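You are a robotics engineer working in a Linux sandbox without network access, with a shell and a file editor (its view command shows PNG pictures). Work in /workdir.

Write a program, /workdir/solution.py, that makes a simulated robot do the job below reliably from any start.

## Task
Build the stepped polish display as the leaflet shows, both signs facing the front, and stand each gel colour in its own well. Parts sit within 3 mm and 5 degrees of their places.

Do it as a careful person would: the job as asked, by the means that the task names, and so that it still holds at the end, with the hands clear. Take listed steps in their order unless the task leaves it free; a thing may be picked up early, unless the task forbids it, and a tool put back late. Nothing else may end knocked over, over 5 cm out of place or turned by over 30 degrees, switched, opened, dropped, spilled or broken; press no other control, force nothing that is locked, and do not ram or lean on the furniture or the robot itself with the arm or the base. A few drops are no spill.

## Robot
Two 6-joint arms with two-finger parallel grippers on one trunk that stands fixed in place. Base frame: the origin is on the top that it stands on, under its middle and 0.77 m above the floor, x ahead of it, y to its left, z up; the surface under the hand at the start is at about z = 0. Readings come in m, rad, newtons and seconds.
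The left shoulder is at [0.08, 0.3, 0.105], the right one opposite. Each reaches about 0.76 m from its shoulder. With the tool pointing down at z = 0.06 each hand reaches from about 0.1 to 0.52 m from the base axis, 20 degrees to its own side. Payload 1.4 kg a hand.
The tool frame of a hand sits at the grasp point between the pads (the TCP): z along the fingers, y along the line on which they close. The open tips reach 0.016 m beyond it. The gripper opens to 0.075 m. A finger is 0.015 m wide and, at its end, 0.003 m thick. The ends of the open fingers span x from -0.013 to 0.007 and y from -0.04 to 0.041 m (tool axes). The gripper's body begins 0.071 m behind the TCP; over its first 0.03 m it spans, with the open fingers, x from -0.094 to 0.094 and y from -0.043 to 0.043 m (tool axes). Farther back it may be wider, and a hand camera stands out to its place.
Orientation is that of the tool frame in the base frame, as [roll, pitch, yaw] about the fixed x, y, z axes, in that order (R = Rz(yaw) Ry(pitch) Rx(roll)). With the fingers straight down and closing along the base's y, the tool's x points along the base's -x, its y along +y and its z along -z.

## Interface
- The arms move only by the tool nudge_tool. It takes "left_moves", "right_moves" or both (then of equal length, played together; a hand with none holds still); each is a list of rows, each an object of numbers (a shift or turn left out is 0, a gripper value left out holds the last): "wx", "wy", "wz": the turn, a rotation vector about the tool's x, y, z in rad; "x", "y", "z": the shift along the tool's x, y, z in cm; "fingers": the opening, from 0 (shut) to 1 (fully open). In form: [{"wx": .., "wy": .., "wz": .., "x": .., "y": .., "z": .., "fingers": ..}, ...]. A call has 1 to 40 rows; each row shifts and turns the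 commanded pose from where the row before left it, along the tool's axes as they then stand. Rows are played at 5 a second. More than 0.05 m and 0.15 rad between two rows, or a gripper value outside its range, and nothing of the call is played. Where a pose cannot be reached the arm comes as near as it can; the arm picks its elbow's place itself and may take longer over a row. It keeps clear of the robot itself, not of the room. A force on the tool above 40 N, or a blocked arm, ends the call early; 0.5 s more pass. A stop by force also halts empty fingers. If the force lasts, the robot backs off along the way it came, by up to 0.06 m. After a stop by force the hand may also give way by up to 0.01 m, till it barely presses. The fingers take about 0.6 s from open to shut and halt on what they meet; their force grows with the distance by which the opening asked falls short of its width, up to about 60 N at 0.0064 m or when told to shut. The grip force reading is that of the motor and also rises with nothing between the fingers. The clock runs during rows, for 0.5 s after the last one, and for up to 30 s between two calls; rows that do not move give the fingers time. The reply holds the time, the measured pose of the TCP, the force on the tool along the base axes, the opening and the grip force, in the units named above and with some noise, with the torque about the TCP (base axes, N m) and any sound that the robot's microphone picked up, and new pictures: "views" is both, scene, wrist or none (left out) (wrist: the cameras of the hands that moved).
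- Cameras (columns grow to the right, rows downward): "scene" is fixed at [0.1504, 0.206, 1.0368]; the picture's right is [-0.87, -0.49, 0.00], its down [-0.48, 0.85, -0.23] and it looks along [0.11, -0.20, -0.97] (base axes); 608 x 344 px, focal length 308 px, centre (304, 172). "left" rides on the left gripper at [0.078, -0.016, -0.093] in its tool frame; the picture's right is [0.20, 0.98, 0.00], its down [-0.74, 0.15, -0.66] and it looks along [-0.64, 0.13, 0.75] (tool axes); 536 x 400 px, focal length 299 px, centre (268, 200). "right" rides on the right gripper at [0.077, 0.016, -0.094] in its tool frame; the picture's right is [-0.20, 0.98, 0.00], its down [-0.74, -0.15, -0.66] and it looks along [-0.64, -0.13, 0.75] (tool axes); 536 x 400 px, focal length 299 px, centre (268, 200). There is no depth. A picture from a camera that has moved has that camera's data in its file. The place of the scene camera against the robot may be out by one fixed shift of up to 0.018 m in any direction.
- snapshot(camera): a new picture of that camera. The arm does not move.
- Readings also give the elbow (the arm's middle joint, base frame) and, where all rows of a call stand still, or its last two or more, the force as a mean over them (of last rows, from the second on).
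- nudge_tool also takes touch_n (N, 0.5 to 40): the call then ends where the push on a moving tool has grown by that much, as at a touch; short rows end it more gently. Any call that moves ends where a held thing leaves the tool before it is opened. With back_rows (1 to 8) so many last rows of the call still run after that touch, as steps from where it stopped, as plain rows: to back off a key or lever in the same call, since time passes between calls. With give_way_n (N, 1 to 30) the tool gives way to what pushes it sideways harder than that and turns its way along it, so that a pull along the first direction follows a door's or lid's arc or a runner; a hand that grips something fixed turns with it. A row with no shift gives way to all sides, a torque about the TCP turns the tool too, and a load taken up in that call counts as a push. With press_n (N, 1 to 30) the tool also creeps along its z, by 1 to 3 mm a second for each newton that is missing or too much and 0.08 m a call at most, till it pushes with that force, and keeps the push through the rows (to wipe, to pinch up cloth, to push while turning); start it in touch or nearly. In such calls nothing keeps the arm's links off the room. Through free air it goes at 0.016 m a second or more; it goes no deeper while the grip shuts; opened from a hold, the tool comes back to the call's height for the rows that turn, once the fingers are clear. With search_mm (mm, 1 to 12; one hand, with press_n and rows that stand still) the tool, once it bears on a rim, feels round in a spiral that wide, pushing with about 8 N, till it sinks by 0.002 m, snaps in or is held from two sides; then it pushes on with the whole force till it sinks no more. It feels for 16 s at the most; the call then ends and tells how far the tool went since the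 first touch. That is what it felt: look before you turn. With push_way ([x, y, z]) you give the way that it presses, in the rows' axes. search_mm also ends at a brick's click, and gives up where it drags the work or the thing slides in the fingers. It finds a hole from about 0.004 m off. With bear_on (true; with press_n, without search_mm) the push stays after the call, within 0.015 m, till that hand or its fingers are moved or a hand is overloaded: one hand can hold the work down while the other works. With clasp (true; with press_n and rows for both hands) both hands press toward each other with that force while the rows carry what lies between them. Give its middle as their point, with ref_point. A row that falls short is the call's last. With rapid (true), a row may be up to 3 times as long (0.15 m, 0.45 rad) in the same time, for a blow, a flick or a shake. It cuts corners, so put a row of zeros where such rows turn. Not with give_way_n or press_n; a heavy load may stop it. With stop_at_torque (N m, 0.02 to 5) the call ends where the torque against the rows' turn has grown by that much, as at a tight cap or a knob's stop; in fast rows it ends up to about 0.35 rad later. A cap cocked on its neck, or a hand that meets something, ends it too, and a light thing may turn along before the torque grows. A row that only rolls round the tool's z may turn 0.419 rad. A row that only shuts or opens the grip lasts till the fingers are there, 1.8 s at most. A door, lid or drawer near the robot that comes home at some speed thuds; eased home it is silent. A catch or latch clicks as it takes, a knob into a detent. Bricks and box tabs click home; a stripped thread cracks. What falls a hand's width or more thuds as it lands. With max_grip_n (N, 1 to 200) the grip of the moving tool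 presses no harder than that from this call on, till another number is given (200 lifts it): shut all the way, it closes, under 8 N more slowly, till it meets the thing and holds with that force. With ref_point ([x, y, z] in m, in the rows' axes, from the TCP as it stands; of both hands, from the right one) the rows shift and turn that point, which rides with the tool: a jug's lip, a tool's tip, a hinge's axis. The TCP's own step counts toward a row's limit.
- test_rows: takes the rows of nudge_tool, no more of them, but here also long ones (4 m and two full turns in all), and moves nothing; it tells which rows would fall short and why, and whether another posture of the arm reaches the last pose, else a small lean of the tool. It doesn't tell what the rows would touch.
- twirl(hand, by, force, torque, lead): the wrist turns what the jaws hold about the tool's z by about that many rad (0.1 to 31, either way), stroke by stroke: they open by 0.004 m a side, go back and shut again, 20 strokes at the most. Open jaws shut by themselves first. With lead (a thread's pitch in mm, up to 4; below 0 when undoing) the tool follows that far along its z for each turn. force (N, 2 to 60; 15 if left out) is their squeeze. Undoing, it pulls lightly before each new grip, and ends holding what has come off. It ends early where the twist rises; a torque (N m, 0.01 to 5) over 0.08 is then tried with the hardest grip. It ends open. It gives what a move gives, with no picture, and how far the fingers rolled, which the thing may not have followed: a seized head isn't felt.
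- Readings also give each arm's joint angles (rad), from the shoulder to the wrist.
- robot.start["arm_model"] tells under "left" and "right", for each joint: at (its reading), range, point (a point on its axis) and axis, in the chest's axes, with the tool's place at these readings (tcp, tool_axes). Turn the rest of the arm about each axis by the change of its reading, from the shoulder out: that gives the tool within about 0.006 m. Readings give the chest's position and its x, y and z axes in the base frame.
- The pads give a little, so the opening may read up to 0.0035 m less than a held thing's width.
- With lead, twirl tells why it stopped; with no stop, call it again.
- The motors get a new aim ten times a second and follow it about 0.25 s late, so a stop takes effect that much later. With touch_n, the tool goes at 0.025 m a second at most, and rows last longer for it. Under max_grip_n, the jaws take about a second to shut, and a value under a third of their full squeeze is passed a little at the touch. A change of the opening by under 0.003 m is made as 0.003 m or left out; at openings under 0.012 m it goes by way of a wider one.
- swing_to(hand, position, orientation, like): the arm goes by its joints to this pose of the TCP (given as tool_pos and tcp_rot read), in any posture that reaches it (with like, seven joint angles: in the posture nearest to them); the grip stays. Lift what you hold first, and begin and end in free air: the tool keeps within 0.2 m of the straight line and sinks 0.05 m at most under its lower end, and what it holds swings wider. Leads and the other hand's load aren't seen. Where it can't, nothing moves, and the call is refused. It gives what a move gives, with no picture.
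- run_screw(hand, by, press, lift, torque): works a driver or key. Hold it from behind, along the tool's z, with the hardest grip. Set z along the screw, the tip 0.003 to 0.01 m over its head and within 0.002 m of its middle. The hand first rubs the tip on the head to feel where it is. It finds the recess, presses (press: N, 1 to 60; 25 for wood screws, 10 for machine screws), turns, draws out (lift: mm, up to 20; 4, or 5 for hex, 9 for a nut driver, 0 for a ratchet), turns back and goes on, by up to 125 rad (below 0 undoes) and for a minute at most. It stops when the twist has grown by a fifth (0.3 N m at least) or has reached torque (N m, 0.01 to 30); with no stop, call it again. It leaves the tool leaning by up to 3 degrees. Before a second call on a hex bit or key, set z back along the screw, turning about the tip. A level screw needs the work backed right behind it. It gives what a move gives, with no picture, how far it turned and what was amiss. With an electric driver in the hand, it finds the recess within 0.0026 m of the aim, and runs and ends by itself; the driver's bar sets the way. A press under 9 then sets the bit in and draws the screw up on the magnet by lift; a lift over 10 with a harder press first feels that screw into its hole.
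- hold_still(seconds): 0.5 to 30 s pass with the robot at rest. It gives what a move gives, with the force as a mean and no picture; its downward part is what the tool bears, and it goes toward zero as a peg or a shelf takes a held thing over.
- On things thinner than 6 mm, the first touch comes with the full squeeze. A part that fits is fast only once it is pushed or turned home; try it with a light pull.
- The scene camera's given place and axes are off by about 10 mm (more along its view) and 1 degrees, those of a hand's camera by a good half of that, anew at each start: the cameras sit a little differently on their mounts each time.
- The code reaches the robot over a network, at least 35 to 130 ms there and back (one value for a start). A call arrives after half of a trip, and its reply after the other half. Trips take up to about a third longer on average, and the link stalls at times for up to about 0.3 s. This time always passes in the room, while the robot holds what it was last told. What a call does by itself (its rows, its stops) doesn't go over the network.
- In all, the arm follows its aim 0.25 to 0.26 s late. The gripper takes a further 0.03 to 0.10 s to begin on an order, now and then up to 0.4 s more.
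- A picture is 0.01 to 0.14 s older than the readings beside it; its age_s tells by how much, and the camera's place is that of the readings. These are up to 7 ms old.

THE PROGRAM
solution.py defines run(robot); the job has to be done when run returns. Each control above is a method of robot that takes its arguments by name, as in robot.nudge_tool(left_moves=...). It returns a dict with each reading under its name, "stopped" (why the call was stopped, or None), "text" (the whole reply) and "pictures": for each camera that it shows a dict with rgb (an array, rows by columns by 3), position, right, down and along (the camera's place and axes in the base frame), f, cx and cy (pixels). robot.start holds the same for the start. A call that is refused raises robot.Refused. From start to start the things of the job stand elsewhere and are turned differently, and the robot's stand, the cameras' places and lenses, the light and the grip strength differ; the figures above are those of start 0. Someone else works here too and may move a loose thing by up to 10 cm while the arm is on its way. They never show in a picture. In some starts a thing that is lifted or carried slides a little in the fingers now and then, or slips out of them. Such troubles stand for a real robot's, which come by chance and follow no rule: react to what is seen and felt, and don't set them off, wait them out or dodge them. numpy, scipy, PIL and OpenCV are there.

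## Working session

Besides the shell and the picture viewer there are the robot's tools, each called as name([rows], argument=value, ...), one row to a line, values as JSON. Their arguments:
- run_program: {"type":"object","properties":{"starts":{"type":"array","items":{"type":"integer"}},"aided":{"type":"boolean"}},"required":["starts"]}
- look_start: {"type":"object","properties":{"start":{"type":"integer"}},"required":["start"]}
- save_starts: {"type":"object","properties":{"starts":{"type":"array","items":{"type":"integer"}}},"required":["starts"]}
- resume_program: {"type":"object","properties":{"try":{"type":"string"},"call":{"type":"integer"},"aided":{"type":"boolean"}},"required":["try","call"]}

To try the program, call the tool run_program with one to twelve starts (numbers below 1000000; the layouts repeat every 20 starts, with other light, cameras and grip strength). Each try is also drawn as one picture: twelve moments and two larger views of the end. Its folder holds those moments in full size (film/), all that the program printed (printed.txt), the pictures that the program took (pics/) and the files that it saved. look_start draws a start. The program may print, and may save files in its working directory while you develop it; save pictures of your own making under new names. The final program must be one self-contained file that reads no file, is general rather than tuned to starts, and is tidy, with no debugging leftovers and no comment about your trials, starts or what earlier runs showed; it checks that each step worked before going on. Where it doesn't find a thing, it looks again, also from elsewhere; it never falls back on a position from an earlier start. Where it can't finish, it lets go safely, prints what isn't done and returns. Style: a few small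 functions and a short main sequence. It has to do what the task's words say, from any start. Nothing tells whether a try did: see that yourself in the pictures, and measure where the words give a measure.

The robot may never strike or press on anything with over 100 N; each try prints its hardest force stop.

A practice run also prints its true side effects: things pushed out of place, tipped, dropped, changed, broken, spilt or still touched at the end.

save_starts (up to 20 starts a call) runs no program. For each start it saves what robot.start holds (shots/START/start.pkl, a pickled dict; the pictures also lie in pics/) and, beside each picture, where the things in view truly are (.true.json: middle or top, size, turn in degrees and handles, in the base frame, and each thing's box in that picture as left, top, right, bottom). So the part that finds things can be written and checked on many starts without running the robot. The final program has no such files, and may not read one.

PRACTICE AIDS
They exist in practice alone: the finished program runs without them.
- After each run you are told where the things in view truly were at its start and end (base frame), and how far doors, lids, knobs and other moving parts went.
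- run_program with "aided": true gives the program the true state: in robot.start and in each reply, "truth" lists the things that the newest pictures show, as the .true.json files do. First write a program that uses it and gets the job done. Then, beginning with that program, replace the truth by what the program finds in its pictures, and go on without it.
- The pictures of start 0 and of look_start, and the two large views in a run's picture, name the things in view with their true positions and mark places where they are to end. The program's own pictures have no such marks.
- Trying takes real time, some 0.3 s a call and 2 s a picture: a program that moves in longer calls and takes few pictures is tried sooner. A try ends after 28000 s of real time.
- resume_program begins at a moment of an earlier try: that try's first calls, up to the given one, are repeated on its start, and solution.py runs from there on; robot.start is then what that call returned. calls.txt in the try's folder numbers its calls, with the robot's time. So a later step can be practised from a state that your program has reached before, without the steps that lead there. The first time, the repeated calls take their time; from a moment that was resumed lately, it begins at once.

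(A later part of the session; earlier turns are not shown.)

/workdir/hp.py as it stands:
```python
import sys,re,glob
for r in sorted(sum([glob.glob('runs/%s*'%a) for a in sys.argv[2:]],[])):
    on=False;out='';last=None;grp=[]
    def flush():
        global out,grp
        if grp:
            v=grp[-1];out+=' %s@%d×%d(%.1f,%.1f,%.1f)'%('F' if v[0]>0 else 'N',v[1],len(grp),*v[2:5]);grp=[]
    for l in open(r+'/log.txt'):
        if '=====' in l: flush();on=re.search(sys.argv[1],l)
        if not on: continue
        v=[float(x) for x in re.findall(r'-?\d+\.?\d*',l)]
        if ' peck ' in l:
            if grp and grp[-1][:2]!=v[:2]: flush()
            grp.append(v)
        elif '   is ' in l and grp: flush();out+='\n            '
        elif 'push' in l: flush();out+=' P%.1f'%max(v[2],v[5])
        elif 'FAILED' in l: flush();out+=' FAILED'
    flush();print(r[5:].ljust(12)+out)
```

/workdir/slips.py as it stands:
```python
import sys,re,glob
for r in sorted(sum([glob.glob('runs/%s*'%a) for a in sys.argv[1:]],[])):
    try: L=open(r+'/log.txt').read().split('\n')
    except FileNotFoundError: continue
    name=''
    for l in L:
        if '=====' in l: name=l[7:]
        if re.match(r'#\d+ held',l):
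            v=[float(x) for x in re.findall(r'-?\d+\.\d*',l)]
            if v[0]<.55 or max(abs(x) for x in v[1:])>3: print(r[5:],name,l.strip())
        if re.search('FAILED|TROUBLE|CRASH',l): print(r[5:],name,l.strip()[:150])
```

run_program(starts=[51,54,55,56,57,58,59,60,61])

```text
start 51: the program ran to its end; ended at 1132 s after 874 calls; force stops 0; side effects: none; picture: runs/052_start51/film.png
truly, at the start (base frame, m): display base middle [0.287, -0.016, 0.008], turned 83.0 degrees; header sign middle [0.304, -0.5, 0.029], turned 180.0 degrees; price sign middle [0.433, 0.267, 0.022], turned -91.0 degrees; bottle shelf middle [0.228, 0.274, 0.02], turned -90.0 degrees; bottle shelf middle [0.301, 0.27, 0.02], turned -92.0 degrees; bottle shelf middle [0.374, 0.265, 0.02], turned -91.0 degrees; side panel middle [0.312, -0.45, 0.087], turned -90.0 degrees; side panel middle [0.312, -0.4, 0.087], turned -90.0 degrees; pink gel polish middle [0.354, -0.264, 0.04], turned -90.0 degrees; red gel polish middle [0.238, -0.322, 0.04], turned -90.0 degrees; orange gel polish middle [0.413, -0.193, 0.04], turned -177.0 degrees; yellow gel polish middle [0.296, -0.264, 0.04], turned -90.0 degrees; green gel polish middle [0.422, -0.339, 0.04], turned -66.0 degrees; teal gel polish middle [0.245, -0.212, 0.04], turned 85.0 degrees; blue gel polish middle [0.296, -0.322, 0.04], turned -90.0 degrees; purple gel polish middle [0.428, -0.254, 0.04], turned -164.0 degrees
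truly, at the end (base frame, m): display base middle [0.256, -0.018, 0.008], turned -89.0 degrees; header sign middle [0.333, -0.016, 0.166], turned -89.0 degrees; price sign middle [0.169, -0.019, 0.024], turned -89.0 degrees; bottle shelf middle [0.207, -0.018, 0.034], turned -89.0 degrees; bottle shelf middle [0.253, -0.017, 0.059], turned -89.0 degrees; bottle shelf middle [0.299, -0.016, 0.084], turned -89.0 degrees; side panel middle [0.265, -0.112, 0.088], turned -89.0 degrees; side panel middle [0.263, 0.078, 0.088], turned -89.0 degrees; pink gel polish middle [0.207, 0.044, 0.066], turned -74.0 degrees; red gel polish middle [0.206, 0.003, 0.066], turned -59.0 degrees; orange gel polish middle [0.207, -0.04, 0.066], turned 169.0 degrees; yellow gel polish middle [0.208, -0.08, 0.066], turned -104.0 degrees; green gel polish middle [0.252, 0.046, 0.091], turned -66.0 degrees; teal gel polish middle [0.252, 0.004, 0.091], turned 71.0 degrees; blue gel polish middle [0.252, -0.038, 0.091], turned -90.0 degrees; purple gel polish middle [0.253, -0.081, 0.091], turned -163.0 degrees
The display is finished.

start 54: the program ran to its end; ended at 614 s after 311 calls; force stops 0; side effects: none; picture: runs/052_start54/film.png
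truly, at the start (base frame, m): display base middle [0.269, 0.032, 0.008], turned 82.0 degrees; header sign middle [0.273, -0.48, 0.029], turned -178.0 degrees; price sign middle [0.382, 0.336, 0.022], turned -91.0 degrees; bottle shelf middle [0.177, 0.343, 0.02], turned -90.0 degrees; bottle shelf middle [0.25, 0.338, 0.02], turned -92.0 degrees; bottle shelf middle [0.323, 0.334, 0.02], turned -91.0 degrees; side panel middle [0.279, -0.43, 0.087], turned -88.0 degrees; side panel middle [0.278, -0.38, 0.087], turned -88.0 degrees; pink gel polish middle [0.312, -0.221, 0.04], turned -93.0 degrees; red gel polish middle [0.193, -0.273, 0.04], turned -93.0 degrees; orange gel polish middle [0.372, -0.165, 0.04], turned -93.0 degrees; yellow gel polish middle [0.246, -0.231, 0.04], turned 170.0 degrees; green gel polish middle [0.367, -0.281, 0.04], turned -93.0 degrees; teal gel polish middle [0.198, -0.157, 0.04], turned -93.0 degrees; blue gel polish middle [0.251, -0.276, 0.04], turned -93.0 degrees; purple gel polish middle [0.37, -0.223, 0.04], turned -93.0 degrees
truly, at the end (base frame, m): display base middle [0.25, 0.031, 0.008], turned -91.0 degrees; header sign middle [0.273, -0.48, 0.029], turned -178.0 degrees; price sign middle [0.382, 0.336, 0.022], turned -91.0 degrees; bottle shelf middle [0.177, 0.343, 0.02], turned -90.0 degrees; bottle shelf middle [0.25, 0.338, 0.02], turned -92.0 degrees; bottle shelf middle [0.323, 0.334, 0.02], turned -91.0 degrees; side panel middle [0.262, 0.033, 0.019], turned -15.0 degrees; side panel middle [0.259, 0.125, 0.089], turned -90.0 degrees; pink gel polish middle [0.312, -0.221, 0.04], turned -93.0 degrees; red gel polish middle [0.193, -0.273, 0.04], turned -93.0 degrees; orange gel polish middle [0.372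, -0.165, 0.04], turned -93.0 degrees; yellow gel polish middle [0.246, -0.231, 0.04], turned 170.0 degrees; green gel polish middle [0.367, -0.281, 0.04], turned -93.0 degrees; teal gel polish middle [0.198, -0.157, 0.04], turned -93.0 degrees; blue gel polish middle [0.251, -0.276, 0.04], turned -93.0 degrees; purple gel polish middle [0.37, -0.223, 0.04], turned -93.0 degrees
Stopped, because a part was not found standing anywhere. Not done: right side panel, front shelf, middle shelf, back shelf, header sign, price sign, white, grey, brown, black, green, teal, blue, purple, pink, red, orange, yellow

start 55: the program ran to its end; ended at 1156 s after 907 calls; force stops 0; side effects: none; picture: runs/052_start55/film.png
truly, at the start (base frame, m): display base middle [0.317, 0.01, 0.008], turned -103.0 degrees; header sign middle [0.319, -0.527, 0.029], turned 179.0 degrees; price sign middle [0.43, 0.301, 0.022], turned -88.0 degrees; bottle shelf middle [0.225, 0.297, 0.02], turned -87.0 degrees; bottle shelf middle [0.298, 0.296, 0.02], turned -89.0 degrees; bottle shelf middle [0.371, 0.296, 0.02], turned -87.0 degrees; side panel middle [0.328, -0.477, 0.087], turned -91.0 degrees; side panel middle [0.329, -0.427, 0.087], turned -91.0 degrees; pink gel polish middle [0.354, -0.264, 0.04], turned -90.0 degrees; red gel polish middle [0.238, -0.322, 0.04], turned -90.0 degrees; orange gel polish middle [0.412, -0.206, 0.04], turned -90.0 degrees; yellow gel polish middle [0.308, -0.268, 0.04], turned 37.0 degrees; green gel polish middle [0.412, -0.322, 0.04], turned -90.0 degrees; teal gel polish middle [0.238, -0.206, 0.04], turned -90.0 degrees; blue gel polish middle [0.296, -0.322, 0.04], turned -90.0 degrees; purple gel polish middle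 [0.412, -0.264, 0.04], turned -90.0 degrees
truly, at the end (base frame, m): display base middle [0.253, 0.004, 0.008], turned -90.0 degrees; header sign middle [0.331, 0.004, 0.166], turned -90.0 degrees; price sign middle [0.167, 0.005, 0.024], turned -91.0 degrees; bottle shelf middle [0.205, 0.005, 0.034], turned -90.0 degrees; bottle shelf middle [0.251, 0.004, 0.059], turned -90.0 degrees; bottle shelf middle [0.297, 0.004, 0.084], turned -91.0 degrees; side panel middle [0.261, -0.091, 0.088], turned -90.0 degrees; side panel middle [0.263, 0.099, 0.088], turned -90.0 degrees; pink gel polish middle [0.206, 0.067, 0.066], turned -76.0 degrees; red gel polish middle [0.205, 0.025, 0.066], turned -46.0 degrees; orange gel polish middle [0.206, -0.016, 0.066], turned -106.0 degrees; yellow gel polish middle [0.205, -0.057, 0.066], turned 60.0 degrees; green gel polish middle [0.251, 0.067, 0.091], turned -91.0 degrees; teal gel polish middle [0.251, 0.024, 0.091], turned -106.0 degrees; blue gel polish middle [0.25, -0.017, 0.091], turned -90.0 degrees; purple gel polish middle [0.249, -0.058, 0.091], turned -91.0 degrees
The display is finished.

start 56: the program ran to its end; ended at 1100 s after 849 calls; force stops 0; side effects: none; picture: runs/052_start56/film.png
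truly, at the start (base frame, m): display base middle [0.295, -0.009, 0.008], turned -25.0 degrees; header sign middle [0.264, -0.529, 0.029], turned -171.0 degrees; price sign middle [0.435, 0.281, 0.022], turned -90.0 degrees; bottle shelf middle [0.23, 0.284, 0.02], turned -89.0 degrees; bottle shelf middle [0.303, 0.281, 0.02], turned -91.0 degrees; bottle shelf middle [0.376, 0.278, 0.02], turned -89.0 degrees; side panel middle [0.264, -0.478, 0.087], turned -81.0 degrees; side panel middle [0.256, -0.429, 0.087], turned -81.0 degrees; pink gel polish middle [0.354, -0.264, 0.04], turned -90.0 degrees; red gel polish middle [0.238, -0.322, 0.04], turned -90.0 degrees; orange gel polish middle [0.412, -0.206, 0.04], turned -90.0 degrees; yellow gel polish middle [0.296, -0.264, 0.04], turned -90.0 degrees; green gel polish middle [0.412, -0.322, 0.04], turned -90.0 degrees; teal gel polish middle [0.238, -0.206, 0.04], turned -90.0 degrees; blue gel polish middle [0.296, -0.322, 0.04], turned -90.0 degrees; purple gel polish middle [0.404, -0.274, 0.04], turned 121.0 degrees
truly, at the end (base frame, m): display base middle [0.252, -0.008, 0.008], turned -90.0 degrees; header sign middle [0.33, -0.008, 0.166], turned -90.0 degrees; price sign middle [0.165, -0.009, 0.024], turned -90.0 degrees; bottle shelf middle [0.204, -0.008, 0.034], turned -90.0 degrees; bottle shelf middle [0.25, -0.008, 0.059], turned -90.0 degrees; bottle shelf middle [0.295, -0.007, 0.084], turned -90.0 degrees; side panel middle [0.261, -0.103, 0.088], turned -90.0 degrees; side panel middle [0.261, 0.087, 0.088], turned -90.0 degrees; pink gel polish middle [0.204, 0.056, 0.066], turned -75.0 degrees; red gel polish middle [0.204, 0.013, 0.066], turned -45.0 degrees; orange gel polish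 middle [0.204, -0.029, 0.066], turned -105.0 degrees; yellow gel polish middle [0.204, -0.071, 0.066], turned -90.0 degrees; green gel polish middle [0.249, 0.055, 0.091], turned -90.0 degrees; teal gel polish middle [0.25, 0.014, 0.091], turned -105.0 degrees; blue gel polish middle [0.249, -0.028, 0.091], turned -90.0 degrees; purple gel polish middle [0.249, -0.07, 0.091], turned 121.0 degrees
The display is finished.

start 57: the program ran to its end; ended at 1023 s after 816 calls; force stops 0; side effects: none; picture: runs/052_start57/film.png
truly, at the start (base frame, m): display base middle [0.261, -0.022, 0.008], turned -13.0 degrees; header sign middle [0.323, -0.528, 0.029], turned -173.0 degrees; price sign middle [0.433, 0.258, 0.022], turned -92.0 degrees; bottle shelf middle [0.229, 0.268, 0.02], turned -91.0 degrees; bottle shelf middle [0.301, 0.263, 0.02], turned -93.0 degrees; bottle shelf middle [0.374, 0.257, 0.02], turned -91.0 degrees; side panel middle [0.325, -0.477, 0.087], turned -83.0 degrees; side panel middle [0.319, -0.427, 0.087], turned -83.0 degrees; pink gel polish middle [0.35, -0.257, 0.04], turned -128.0 degrees; red gel polish middle [0.238, -0.322, 0.04], turned -90.0 degrees; orange gel polish middle [0.412, -0.206, 0.04], turned -90.0 degrees; yellow gel polish middle [0.296, -0.264, 0.04], turned -90.0 degrees; green gel polish middle [0.412, -0.322, 0.04], turned -90.0 degrees; teal gel polish middle [0.238, -0.206, 0.04], turned -90.0 degrees; blue gel polish middle [0.296, -0.322, 0.04], turned -90.0 degrees; purple gel polish middle [0.412, -0.264, 0.04], turned -90.0 degrees
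truly, at the end (base frame, m): display base middle [0.252, -0.019, 0.008], turned -90.0 degrees; header sign middle [0.329, -0.019, 0.166], turned -90.0 degrees; price sign middle [0.165, -0.02, 0.024], turned -90.0 degrees; bottle shelf middle [0.203, -0.019, 0.034], turned -90.0 degrees; bottle shelf middle [0.249, -0.02, 0.059], turned -90.0 degrees; bottle shelf middle [0.295, -0.019, 0.084], turned -90.0 degrees; side panel middle [0.26, -0.114, 0.088], turned -90.0 degrees; side panel middle [0.26, 0.076, 0.088], turned -90.0 degrees; pink gel polish middle [0.203, 0.042, 0.066], turned -127.0 degrees; red gel polish middle [0.202, 0.001, 0.066], turned -60.0 degrees; orange gel polish middle [0.203, -0.04, 0.066], turned -104.0 degrees; yellow gel polish middle [0.203, -0.083, 0.066], turned -90.0 degrees; green gel polish middle [0.247, 0.043, 0.091], turned -89.0 degrees; teal gel polish middle [0.248, 0.001, 0.091], turned -105.0 degrees; blue gel polish middle [0.248, -0.04, 0.091], turned -89.0 degrees; purple gel polish middle [0.248, -0.083, 0.091], turned -89.0 degrees
The display is finished.

start 58: the program ran to its end; ended at 1205 s after 956 calls; force stops 0; side effects: none; picture: runs/052_start58/film.png
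truly, at the start (base frame, m): display base middle [0.292, 0.036, 0.008], turned -83.0 degrees; header sign middle [0.266, -0.48, 0.029], turned -173.0 degrees; price sign middle [0.379, 0.35, 0.022], turned -85.0 degrees; bottle shelf middle [0.174, 0.335, 0.02], turned -84.0 degrees; bottle shelf middle [0.247, 0.339, 0.02], turned -86.0 degrees; bottle shelf middle [0.32, 0.342, 0.02], turned -85.0 degrees; side panel middle [0.268, -0.43, 0.087], turned -83.0 degrees; side panel middle [0.262, -0.38, 0.087], turned -83.0 degrees; pink gel polish middle [0.312, -0.208, 0.04], turned -127.0 degrees; red gel polish middle [0.188, -0.272, 0.04], turned -90.0 degrees; orange gel polish middle [0.362, -0.156, 0.04], turned -90.0 degrees; yellow gel polish middle [0.246, -0.214, 0.04], turned -90.0 degrees; green gel polish middle [0.362, -0.272, 0.04], turned -90.0 degrees; teal gel polish middle [0.188, -0.156, 0.04], turned -90.0 degrees; blue gel polish middle [0.246, -0.272, 0.04], turned -90.0 degrees; purple gel polish middle [0.362, -0.214, 0.04], turned -90.0 degrees
truly, at the end (base frame, m): display base middle [0.256, 0.033, 0.008], turned -90.0 degrees; header sign middle [0.333, 0.032, 0.166], turned -90.0 degrees; price sign middle [0.169, 0.034, 0.024], turned -90.0 degrees; bottle shelf middle [0.208, 0.033, 0.034], turned 90.0 degrees; bottle shelf middle [0.253, 0.033, 0.059], turned 90.0 degrees; bottle shelf middle [0.299, 0.033, 0.084], turned 90.0 degrees; side panel middle [0.264, -0.062, 0.088], turned -90.0 degrees; side panel middle [0.264, 0.128, 0.088], turned -90.0 degrees; pink gel polish middle [0.208, 0.097, 0.066], turned -127.0 degrees; red gel polish middle [0.208, 0.054, 0.066], turned -30.0 degrees; orange gel polish middle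 [0.208, 0.013, 0.066], turned -121.0 degrees; yellow gel polish middle [0.208, -0.03, 0.066], turned -90.0 degrees; green gel polish middle [0.254, 0.097, 0.091], turned -91.0 degrees; teal gel polish middle [0.253, 0.055, 0.091], turned -121.0 degrees; blue gel polish middle [0.253, 0.012, 0.091], turned -75.0 degrees; purple gel polish middle [0.254, -0.03, 0.091], turned -105.0 degrees
The display is finished.

start 59: the program ran to its end; ended at 1089 s after 862 calls; force stops 0; side effects: none; picture: runs/052_start59/film.png
truly, at the start (base frame, m): display base middle [0.24, -0.019, 0.008], turned -7.0 degrees; header sign middle [0.282, -0.525, 0.029], turned 178.0 degrees; price sign middle [0.435, 0.281, 0.022], turned -90.0 degrees; bottle shelf middle [0.23, 0.284, 0.02], turned -89.0 degrees; bottle shelf middle [0.303, 0.281, 0.02], turned -91.0 degrees; bottle shelf middle [0.376, 0.278, 0.02], turned -89.0 degrees; side panel middle [0.292, -0.475, 0.087], turned -92.0 degrees; side panel middle [0.294, -0.425, 0.087], turned -92.0 degrees; pink gel polish middle [0.357, -0.263, 0.04], turned -87.0 degrees; red gel polish middle [0.244, -0.327, 0.04], turned -87.0 degrees; orange gel polish middle [0.412, -0.202, 0.04], turned -87.0 degrees; yellow gel polish middle [0.299, -0.266, 0.04], turned -87.0 degrees; green gel polish middle [0.418, -0.318, 0.04], turned -87.0 degrees; teal gel polish middle [0.238, -0.211, 0.04], turned -87.0 degrees; blue gel polish middle [0.302, -0.324, 0.04], turned -87.0 degrees; purple gel polish middle [0.429, -0.244, 0.04], turned -97.0 degrees
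truly, at the end (base frame, m): display base middle [0.251, -0.009, 0.008], turned -90.0 degrees; header sign middle [0.328, -0.008, 0.166], turned -89.0 degrees; price sign middle [0.164, -0.01, 0.024], turned -90.0 degrees; bottle shelf middle [0.202, -0.009, 0.034], turned -90.0 degrees; bottle shelf middle [0.248, -0.009, 0.059], turned -90.0 degrees; bottle shelf middle [0.294, -0.009, 0.084], turned -90.0 degrees; side panel middle [0.26, -0.104, 0.088], turned -90.0 degrees; side panel middle [0.259, 0.086, 0.088], turned -90.0 degrees; pink gel polish middle [0.202, 0.054, 0.066], turned -72.0 degrees; red gel polish middle [0.202, 0.012, 0.066], turned -57.0 degrees; orange gel polish middle [0.203, -0.031, 0.066], turned -87.0 degrees; yellow gel polish middle [0.203, -0.073, 0.066], turned -102.0 degrees; green gel polish middle [0.247, 0.054, 0.091], turned -72.0 degrees; teal gel polish middle [0.247, 0.011, 0.091], turned -102.0 degrees; blue gel polish middle [0.247, -0.031, 0.091], turned -87.0 degrees; purple gel polish middle [0.247, -0.072, 0.091], turned -111.0 degrees
The display is finished.

start 60: the program ran to its end; ended at 1464 s after 1253 calls; force stops 0; side effects: none; picture: runs/052_start60/film.png
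truly, at the start (base frame, m): display base middle [0.286, 0.003, 0.008], turned 167.0 degrees; header sign middle [0.321, -0.511, 0.029], turned 179.0 degrees; price sign middle [0.436, 0.292, 0.022], turned -86.0 degrees; bottle shelf middle [0.231, 0.281, 0.02], turned -85.0 degrees; bottle shelf middle [0.304, 0.283, 0.02], turned -87.0 degrees; bottle shelf middle [0.378, 0.285, 0.02], turned -85.0 degrees; side panel middle [0.33, -0.461, 0.087], turned -91.0 degrees; side panel middle [0.33, -0.411, 0.087], turned -91.0 degrees; pink gel polish middle [0.354, -0.264, 0.04], turned -90.0 degrees; red gel polish middle [0.238, -0.322, 0.04], turned -90.0 degrees; orange gel polish middle [0.412, -0.206, 0.04], turned -90.0 degrees; yellow gel polish middle [0.296, -0.264, 0.04], turned -90.0 degrees; green gel polish middle [0.412, -0.322, 0.04], turned -90.0 degrees; teal gel polish middle [0.238, -0.206, 0.04], turned -90.0 degrees; blue gel polish middle [0.296, -0.322, 0.04], turned -90.0 degrees; purple gel polish middle [0.396, -0.252, 0.04], turned 88.0 degrees
truly, at the end (base frame, m): display base middle [0.251, -0.011, 0.008], turned 90.0 degrees; header sign middle [0.321, -0.511, 0.029], turned 179.0 degrees; price sign middle [0.436, 0.292, 0.022], turned -86.0 degrees; bottle shelf middle [0.231, 0.281, 0.02], turned -85.0 degrees; bottle shelf middle [0.304, 0.283, 0.02], turned -87.0 degrees; bottle shelf middle [0.378, 0.285, 0.02], turned -85.0 degrees; side panel middle [0.33, -0.461, 0.087], turned -91.0 degrees; side panel middle [0.331, -0.411, 0.091], turned -91.0 degrees; pink gel polish middle [0.354, -0.264, 0.04], turned -90.0 degrees; red gel polish middle [0.238, -0.322, 0.04], turned -90.0 degrees; orange gel polish middle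 [0.412, -0.206, 0.04], turned -90.0 degrees; yellow gel polish middle [0.296, -0.264, 0.04], turned -90.0 degrees; green gel polish middle [0.412, -0.322, 0.04], turned -90.0 degrees; teal gel polish middle [0.238, -0.206, 0.04], turned -90.0 degrees; blue gel polish middle [0.296, -0.322, 0.04], turned -90.0 degrees; purple gel polish middle [0.396, -0.252, 0.04], turned 88.0 degrees
Stopped, because it did not go in. Not done: left side panel, right side panel, front shelf, middle shelf, back shelf, header sign, price sign, white, grey, brown, black, green, teal, blue, purple, pink, red, orange, yellow

start 61: the program ran to its end; ended at 1218 s after 933 calls; force stops 0; side effects: none; picture: runs/052_start61/film.png
truly, at the start (base frame, m): display base middle [0.22, -0.035, 0.008], turned 84.0 degrees; header sign middle [0.239, -0.575, 0.029], turned -165.0 degrees; price sign middle [0.38, 0.257, 0.022], turned -89.0 degrees; bottle shelf middle [0.175, 0.255, 0.02], turned -88.0 degrees; bottle shelf middle [0.248, 0.253, 0.02], turned -90.0 degrees; bottle shelf middle [0.321, 0.252, 0.02], turned -88.0 degrees; side panel middle [0.233, -0.524, 0.087], turned -75.0 degrees; side panel middle [0.22, -0.476, 0.087], turned -75.0 degrees; pink gel polish middle [0.307, -0.307, 0.04], turned -88.0 degrees; red gel polish middle [0.193, -0.37, 0.04], turned -88.0 degrees; orange gel polish middle [0.363, -0.247, 0.04], turned -88.0 degrees; yellow gel polish middle [0.249, -0.31, 0.04], turned -88.0 degrees; green gel polish middle [0.36, -0.375, 0.04], turned -15.0 degrees; teal gel polish middle [0.189, -0.254, 0.04], turned -88.0 degrees; blue gel polish middle [0.251, -0.368, 0.04], turned -88.0 degrees; purple gel polish middle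 [0.365, -0.305, 0.04], turned -88.0 degrees
truly, at the end (base frame, m): display base middle [0.252, -0.04, 0.008], turned -90.0 degrees; header sign middle [0.329, -0.04, 0.166], turned -90.0 degrees; price sign middle [0.165, -0.041, 0.024], turned -90.0 degrees; bottle shelf middle [0.203, -0.04, 0.034], turned -90.0 degrees; bottle shelf middle [0.248, -0.04, 0.059], turned -90.0 degrees; bottle shelf middle [0.294, -0.04, 0.084], turned -90.0 degrees; side panel middle [0.26, 0.055, 0.088], turned -90.0 degrees; side panel middle [0.26, -0.135, 0.088], turned -90.0 degrees; pink gel polish middle [0.202, 0.022, 0.066], turned -73.0 degrees; red gel polish middle [0.203, -0.021, 0.066], turned -12.0 degrees; orange gel polish middle [0.201, -0.061, 0.066], turned -103.0 degrees; yellow gel polish middle [0.202, -0.102, 0.066], turned -58.0 degrees; green gel polish middle [0.249, 0.022, 0.091], turned 0.0 degrees; teal gel polish middle [0.249, -0.019, 0.091], turned -72.0 degrees; blue gel polish middle [0.248, -0.062, 0.091], turned -57.0 degrees; purple gel polish middle [0.249, -0.102, 0.091], turned -87.0 degrees
The display is finished.
```

```bash
cd /workdir; python3 slips.py 052 | cut -c1-200 | grep -v 'header sign #'; grep -h -E '^ (  via|TEST)|CRASH' runs/052*/log.txt | cut -c1-150; python3 hp.py header 052 | cut -c1-200
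```

```text
052_start51 middle shelf #53 held 0.98 217 [-0.1  -0.   -4.15  0.    0.32  0.06]
052_start51 white #103 held 0.85 130 [-3.05  0.09 -0.21  0.05  1.26  0.  ]
052_start54 right side panel TROUBLE right stopped in row 26 (right hand): the held thing left the tool; the commanded pose is now the measured one (267.1 -46.7 95.1 y-179.7 t147.
052_start54 right side panel FAILED complete the right arm did not get there: stopped in row 26 (right hand): the held thing left the tool; the commanded pose is now the measured 
052_start55  TROUBLE left stopped in row 1 (left hand): the held thing left the tool; the commanded pose is now the measured one (278.8 103.4 85.6 y172.1 t178.0) (
052_start55  FAILED turn_base the left arm did not get there: stopped in row 1 (left hand): the held thing left the tool; the commanded pose is now the measured on
052_start55 left side panel #13 held 0.88 210 [ -1.47  -0.03 -12.14   0.02   0.66   0.19]
052_start55 back shelf #48 held 0.96 239 [-0.17 -0.05 -5.78 -0.01  1.24 -0.23]
052_start55 yellow #187 held 0.94 178 [ -0.11   0.07 -12.4    0.17   1.28  -0.  ]
052_start58 front shelf #24 held 0.6 227 [  0.05  -0.15 -28.19  -0.04  -1.89   0.02]
052_start58 front shelf #25 held 0.59 238 [-4.81 -0.29 -6.59 -0.09  1.69  0.1 ]
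052_start58 front shelf TROUBLE left stopped in row 1 (left hand): the held thing left the tool; the commanded pose is now the measured one (172.0 363.0 71.4 y-81.7 t178.4) (
052_start58 front shelf FAILED complete the left arm did not get there: stopped in row 1 (left hand): the held thing left the tool; the commanded pose is now the measured one
052_start58 middle shelf #41 held 0.86 206 [ 1.24 -0.07 -4.72  0.01  0.37 -0.03]
052_start59 left side panel #8 held 0.92 184 [-0.42  0.03 -0.74 -0.01 -5.22  0.09]
052_start59 right side panel #18 held 0.83 184 [ 0.23  0.06 -0.67 -0.04 -4.64  0.16]
052_start60  TROUBLE left stopped in row 3 (left hand): the held thing left the tool; the commanded pose is now the measured one (390.2 -30.4 66.5 y76.1 t167.3) (3
052_start60  FAILED turn_base the left arm did not get there: stopped in row 3 (left hand): the held thing left the tool; the commanded pose is now the measured on
052_start60 left side panel FAILED complete it did not go in
052_start60 left side panel FAILED complete it did not go in
052_start60 left side panel #138 held 0.84 184 [-0.85 -0.01 -1.08 -0.09 -4.17  0.11]
052_start60 left side panel FAILED complete it did not go in
052_start60 left side panel FAILED complete it did not go in
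052_start60 left side panel FAILED complete it did not go in
052_start60 left side panel FAILED complete it did not go in
052_start60 left side panel FAILED complete it did not go in
052_start51  F@30×1(-0.7,-4.0,-2.7) N@30×1(-0.8,-4.4,-5.0) F@20×3(1.8,0.4,-4.0) N@20×1(1.0,0.6,-4.8) F@10×8(-8.7,-0.2,-3.6) N@10×1(-7.0,0.4,-3.9) P2.4 P2.7 P2.4
052_start54 
052_start55  F@30×1(0.0,-5.0,-4.8) N@30×1(-0.9,-4.8,-3.7) F@20×2(-0.8,-0.7,-1.9) N@20×1(-1.5,0.2,-2.6) F@10×26(5.4,-0.0,-1.9) N@10×6(-0.8,0.1,-1.9) P1.3 P0.8
052_start56  F@30×1(0.2,-4.4,-4.9) N@30×1(0.2,-5.7,-3.0) F@20×2(-0.4,-1.1,-3.4) N@20×1(1.3,-1.2,-4.2) F@10×2(-0.6,-2.2,-1.7) N@10×1(-0.6,-1.4,-4.0) P1.9 P2.2 P2.7 P3.3
052_start57  F@30×1(0.1,-3.6,-5.5) N@30×1(0.4,-5.2,-3.8) F@20×1(-0.2,-0.2,-2.4) N@20×1(-0.0,-0.3,-4.8) F@10×1(0.8,-0.3,-2.5) N@10×1(0.9,-0.5,-4.0) P1.8 P1.6
052_start58  F@30×1(0.1,-3.4,-4.3) N@30×1(0.9,-4.8,-3.0) F@20×6(-0.5,0.7,-1.4) N@20×1(-0.4,1.2,-3.5) F@10×22(1.2,2.4,-1.6) N@10×1(0.1,1.4,-3.1) P-0.3
052_start59  F@30×1(0.2,-3.2,-7.9) N@30×1(-0.3,-3.9,-6.2) F@20×1(-2.0,1.4,-5.1) N@20×1(-1.5,1.8,-6.3) F@10×32(11.6,2.4,-2.5) N@10×1(10.4,2.5,-8.5) P0.8
052_start60 
052_start61  F@30×1(0.2,-4.8,-5.8) N@30×1(-0.2,-3.0,-5.1) F@20×1(-0.2,-0.7,-5.8) N@20×1(-1.0,0.1,-5.2) F@10×1(-0.4,-0.1,-2.9) N@10×1(-1.2,-0.3,-5.4) P1.5 P1.9 P2.6 P2.7
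```

```bash
cd /workdir; wc -l src/*.py; cat build.sh; cat src/a_geom.py src/b_shapes.py
```

```text
   96 src/a_geom.py
  183 src/b_shapes.py
  285 src/c_vision.py
  211 src/d_arm.py
   61 src/e_calib.py
  142 src/f_way.py
  198 src/g_find.py
  301 src/h_hand.py
  108 src/i_base.py
  172 src/j_job.py
 1757 total
#!/bin/bash
cat src/*.py dbg.py $1 > solution.py
cat >> solution.py <<'F'

_run=run
def run(robot):
    import traceback
    try: _run(robot)
    except BaseException as e: LOG('CRASH',traceback.format_exc()[-900:]);print('CRASH',str(e)[:100])
F
python3 -c "exec(open('solution.py').read())"
"""Builds the stepped polish display and fills it with the twelve gel colours.

Lengths are in mm and poses are 4 x 4 matrices. Every part is known by its edges,
which are fitted to the pictures of the hand cameras: one hand works while the
other watches, and each part is lined up with its place before it is lowered.
"""
import contextlib
import dataclasses
import functools
import itertools

import cv2
import numpy as np
from numpy.linalg import inv, norm
from scipy.optimize import least_squares, linear_sum_assignment
from scipy.spatial import ConvexHull
from scipy.spatial.transform import Rotation

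DEG = np.pi / 180


class Failed(Exception):
    """A step did not work out."""


class Missing(Exception):
    """A part is nowhere to be found."""


# ---------------------------------------------------------------- geometry

def rot(vector):
    return cv2.Rodrigues(np.asarray(vector, float))[0]


def pose(position, rotation=np.eye(3)):
    T = np.eye(4)
    T[:3, :3], T[:3, 3] = rotation, position
    return T


def at(x=0, y=0, z=0, yaw=0):
    return pose([x, y, z], rot([0, 0, yaw * DEG]))


def up(height):
    return pose([0, 0, height])


def tool(x, y, z, yaw=0, lean=0):
    """A hand whose camera faces along yaw, its fingers leaning that way from straight down."""
    return at(x, y, z, yaw) @ pose([0, 0, 0], rot([0, -lean * DEG, 0]) @ np.diag([-1., 1, -1]))


def apply(T, points):
    return np.asarray(points) @ T[:3, :3].T + T[:3, 3]


def moved(T, twist):
    return T @ pose(twist[:3], rot(twist[3:]))


def offset(A, B):
    """The twist that moves A to B, in A's axes."""
    D = inv(A) @ B
    return np.r_[D[:3, 3], Rotation.from_matrix(D[:3, :3]).as_rotvec()]


def heading(T):
    return np.arctan2(T[1, 0], T[0, 0]) / DEG


def tilt(T):
    return np.arccos(np.clip(T[2, 2], -1, 1)) / DEG


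def wrap(angle):
    return (angle + 180) % 360 - 180


def level(T):
    return at(*T[:3, 3], heading(T))


def grid(*axes):
    return np.stack(np.meshgrid(*axes, indexing="ij"), -1).reshape(-1, len(axes)).astype(float)


def span(reach, step):
    return np.arange(-(reach // step), reach // step + 1) * step


def spread(shift, turn):
    """Standard deviations of a pose, from mm and degrees."""
    return np.r_[np.broadcast_to(shift, 3), np.broadcast_to(turn, 3) * DEG]


# ---------------------------------------------------------------- the parts' shapes

def loop(corners, hole=False):
    """Edges (start, end, dark) round the corners; a hole, anticlockwise, is dark inside."""
    return [(a, b, hole) for a, b in zip(corners, np.roll(corners, -1, 0))]


def rectangle(x, y, width, depth, z):
    return np.array([(x + i * width / 2, y + j * depth / 2, z)
                     for i, j in ((-1, -1), (1, -1), (1, 1), (-1, 1))])


def circle(x, radius, z, count=32):
    angles = np.arange(count) * 2 * np.pi / count
    return np.c_[x + radius * np.cos(angles), radius * np.sin(angles), np.full(count, z)]


def prism(a, b):
    return loop(a) + loop(b) + [(p, q, False) for p, q in zip(a, b)]


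def sample(edges, step):
    """Rows of point, direction and dark flag along the edges."""
    rows = [np.zeros((0, 7))]
    for a, b, dark in edges:
        a, b = np.array(a, float), np.array(b, float)
        length = norm(b - a)
        count = max(1, round(length / step))
        points = a + np.outer((np.arange(count) + .5) / count, b - a)
        rows.append(np.c_[points, np.tile(np.r_[(b - a) / length, dark], (count, 1))])
    return np.vstack(rows)


class Shape:
    """Edges to look for, convex solids that hide and collide, and spots that pass a test of colour."""

    def __init__(self, edges, solids, step=3., looks=(), sunk=-np.inf):
        self.edges, self.looks = sample(edges, step), dict(looks)
        self.sunk = sunk  # below this height the edges are inside a rack
        self.corners = np.vstack(solids)
        struts = [(a, b, False) for solid in solids if len(solid) < 12 for a, b in itertools.combinations(solid, 2)]
        cloud = np.vstack([self.corners, sample(struts, 7)[:, :3]])
        self.cloud = cloud[np.unique(cloud // 5, axis=0, return_index=True)[1].tolist() + list(range(len(self.corners)))]
        self.solids = [np.unique(ConvexHull(s).equations.round(5), axis=0) for s in solids]

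    def outline(self, eye):
        return self.edges

    def hides(self, points, eye, margin):
        hidden = np.zeros(len(points), bool)
        for planes in self.solids:
            here = points @ planes[:, :3].T + planes[:, 3] - margin
            there = planes[:, :3] @ eye + planes[:, 3] - margin
            cut = here / np.where(here == there, 1e-9, here - there)
            enter = np.where(here > 0, np.where(there > 0, 2, cut), 0).max(1)
            leave = np.where((here <= 0) & (there > 0), cut, 1).min(1)
            hidden |= enter < leave
        return hidden

    def distance(self, points, far=20):
        points = points[((points > self.corners.min(0) - far) & (points < self.corners.max(0) + far)).all(1)]
        return min((points @ p[:, :3].T + p[:, 3]).max(1).min(initial=far) for p in self.solids)


class Turned(Shape):
    """A shape of round sections, each a list of (radius, height); its outline depends on the eye."""

    def __init__(self, sections, rims):
        self.sections = sections
        super().__init__([edge for rim in rims for edge in loop(circle(0, *rim))],
                         [np.vstack([circle(0, *ring, 24) for ring in section]) for section in sections])

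    def outline(self, eye):
        flanks = []
        for section, side in itertools.product(self.sections, (-1, 1)):
            angle = np.arctan2(eye[1], eye[0]) + side * np.arccos(min(section[0][0] / norm(eye[:2]), 1))
            flanks.append([(r * np.cos(angle), r * np.sin(angle), z) for r, z in section[:2]] + [False])
        return np.vstack([self.edges, sample(flanks, 1.5)])


class Sign(Shape):
    """A card of 4 mm from one half of its outline. Its ends tell where it is only when it is seen from a face."""

    def __init__(self, half, looks):
        profile, (x, z) = half + [(-x, z) for x, z in half[::-1]], np.max(half, 0)
        sides = [edge for y in (-2, 2) for edge in loop([(x, y, z) for x, z in profile])]
        tips = [((x, -2, z), (x, 2, z), False) for x, z in profile if z == half[-1][1]]
        super().__init__([(a, b, dark) for a, b, dark in sides if a[2] == b[2]], [grid((-x, x), (-2, 2), (0, z))],
                         2.5, looks, RACK)
        self.ends, self.tips = sample([(a, b, dark) for a, b, dark in sides if a[2] != b[2]], 1), sample(tips, .7)

    def outline(self, eye):
        return np.vstack([self.edges, self.ends if abs(eye[1]) > 35 else self.tips[self.tips[:, 0] * eye[0] > 0]])


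def is_brown(r, g, b):
    return (r > 1.08 * g) & (r > 1.12 * b) & (g < 135)


def is_pink(r, g, b):
    return (r > .98 * g) & (b > .88 * g) & (r > 100)


def is_rosy(r, g, b):
    return is_pink(r, g, b) & (r * b > 1.09 * g * g)


def is_white(r, g, b):
    return (r < 1.3 * b) & (g > 90)


def is_black(r, g, b):
    return (g < 55) & (r < 1.5 * g + 6)


def is_plum(r, g, b):
    return (g < 55) & (r > 1.4 * g + 3)


def is_lettered(r, g, b):
    ground = cv2.morphologyEx(g, cv2.MORPH_OPEN, np.ones((9, 9)))
    return cv2.dilate(np.uint8((ground < 55) & (g > 1.4 * ground + 15)), np.ones((3, 3))) > 0


def board(width, depth, holes, looks):
    foot, top = rectangle(0, 0, width, depth, 0), rectangle(0, 0, width, depth, 16)
    rims = [edge for hole in holes for edge in loop(hole, True)]
    return Shape(prism(foot, top) + rims, [np.vstack([foot, top])], 3, looks)


class Panel(Shape):
    """A stepped plate of 6 mm. Seen edge-on, it is the short edges across it that tell where it is."""

    def __init__(self):
        profile, blocks = [(-80, 0)], [(58, 80, 0, 145), (58, 66.5, 0, 165), (71.5, 80, 0, 165)]
        for y, z in STEPS:
            profile += [(y - 23, z), (y - 8, z), (y - 8, z + 16), (y + 8, z + 16), (y + 8, z), (y + 23, z)]
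            blocks += [(y - 23, 80, 0, z), (y - 8, y + 8, 0, z + 16)]
        profile += [(58, 165), (66.5, 165), (66.5, 145), (71.5, 145), (71.5, 165), (80, 165), (80, 0)]
        faces = [np.array([(x, y, z) for y, z in profile]) for x in (-3, 3)]
        spots = [(0, y, z + h) for y, z in STEPS for h in (-4, 8)] + [(0, 69, z) for z in (30, 70, 110)]
        super().__init__(prism(*faces), [grid((-3, 3), b[:2], b[2:]) for b in blocks], 2.5,
                         {is_white: np.array(spots)}, RACK)
        self.across = sample([((-2.2, y, z), (2.2, y, z), False) for y, z in profile], .6)

    def outline(self, eye):
        return np.vstack([self.edges, self.across]) if abs(eye[0]) < 30 else self.edges


def finger(side):
    tip, back, heel = (5.5, -.4, 16), (-6, -.4, 16), (-48, 2, -30)
    flank = [(5.5, 2.9, 16), (5.7, 7.45, -10.5), (5.8, 23.7, -50)]
    edges = [(tip, back), (back, heel), (tip, (5.8, 3.3, -55)), flank[:2], flank[1:]]
    waist = [flank[1], (5.7, 1, -10.5), (-30, 1, -10.5), (-30, 6, -10.5)]
    solids = [[tip, back, flank[0], (-6, 2.9, 16)] + waist,
              waist + [flank[2], (5.8, 3, -50), heel, (-48, 14, -30), (-48, 3, -50), (-48, 24, -50)],
              [heel, (-48, 14, -30), *grid([-94], (3, 26), (-46, -62)), *grid([9], (3, 26), (-50, -62))]]
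    mirror = np.array([1, side, 1])
    return Shape([(a * mirror, b * mirror, False) for a, b in edges], [s * mirror for s in solids], 1.5)


RACK = 13
STEPS = ((-57, 20), (-11, 45), (35, 70))  # middle and height of a side panel's steps
WELLS = (-63, -21, 21, 63)
COLOURS = dict(white=(215, 210, 205), grey=(88, 88, 90), brown=(90, 46, 24), black=(32, 25, 20),
               green=(37, 95, 28), teal=(40, 165, 168), blue=(40, 52, 146), purple=(80, 27, 105),
               pink=(192, 108, 136), red=(180, 30, 33), orange=(184, 80, 14), yellow=(210, 188, 35))
BASE = board(240, 200, [rectangle(-95, 8, 7, 161, 16), rectangle(95, 8, 7, 161, 16), rectangle(0, -87, 81, 5, 16)],
             {is_brown: grid((-110, -60, 0, 60, 110), (-70, 0, 90), [16])})
SHELF = board(220, 42, [rectangle(x, 0, 7, 17, 16) for x in (-95, 95)] + [circle(x, 15.05, 16) for x in WELLS],
              {is_pink: grid((-104, -84, -42, 0, 42, 84, 104), (-14, 14), [16])})
HEADER = Sign([(91.5, 0), (91.5, 10), (98.5, 10), (98.5, 0), (110, 0), (110, 42), (107.7, 47.7), (102, 50)],
              {is_plum: grid((-100, -80, -60, 60, 80, 100), [0], (20, 40)), is_lettered: grid(span(40, 8), [0], [25])})
PRICE = Sign([(40, 0), (40, 36)],
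             {is_black: grid((-36, 36), [0], (14, 22, 32)), is_lettered: grid(span(25, 5), [0], [23])})
PANEL = Panel()
BOTTLE = Turned([[(14, 0), (14, 30), (12.5, 36), (9.5, 39)], [(9.55, 42), (8.6, 70.8), (7.6, 71.8)]],
                [(14, .6), (14.15, 23.55), (14.15, 25.3), (9.7, 39.3), (9.7, 42.7), (7.6, 71.8)])
FINGERS = finger(-1), finger(1)
WRIST = Shape([], [grid((-94, 10), (-44, 44), (-84, -55)), grid((-94, -14), (-30, 30), (-195, -84))])
CAMERA = Shape([], [grid((-13, 13), (-13, 13), (-26, 0))])
SHOULDER = Shape([], [np.vstack([circle(0, *ring, 16) for ring in ((60, 0), (44, 130), (25, 165))])])
```

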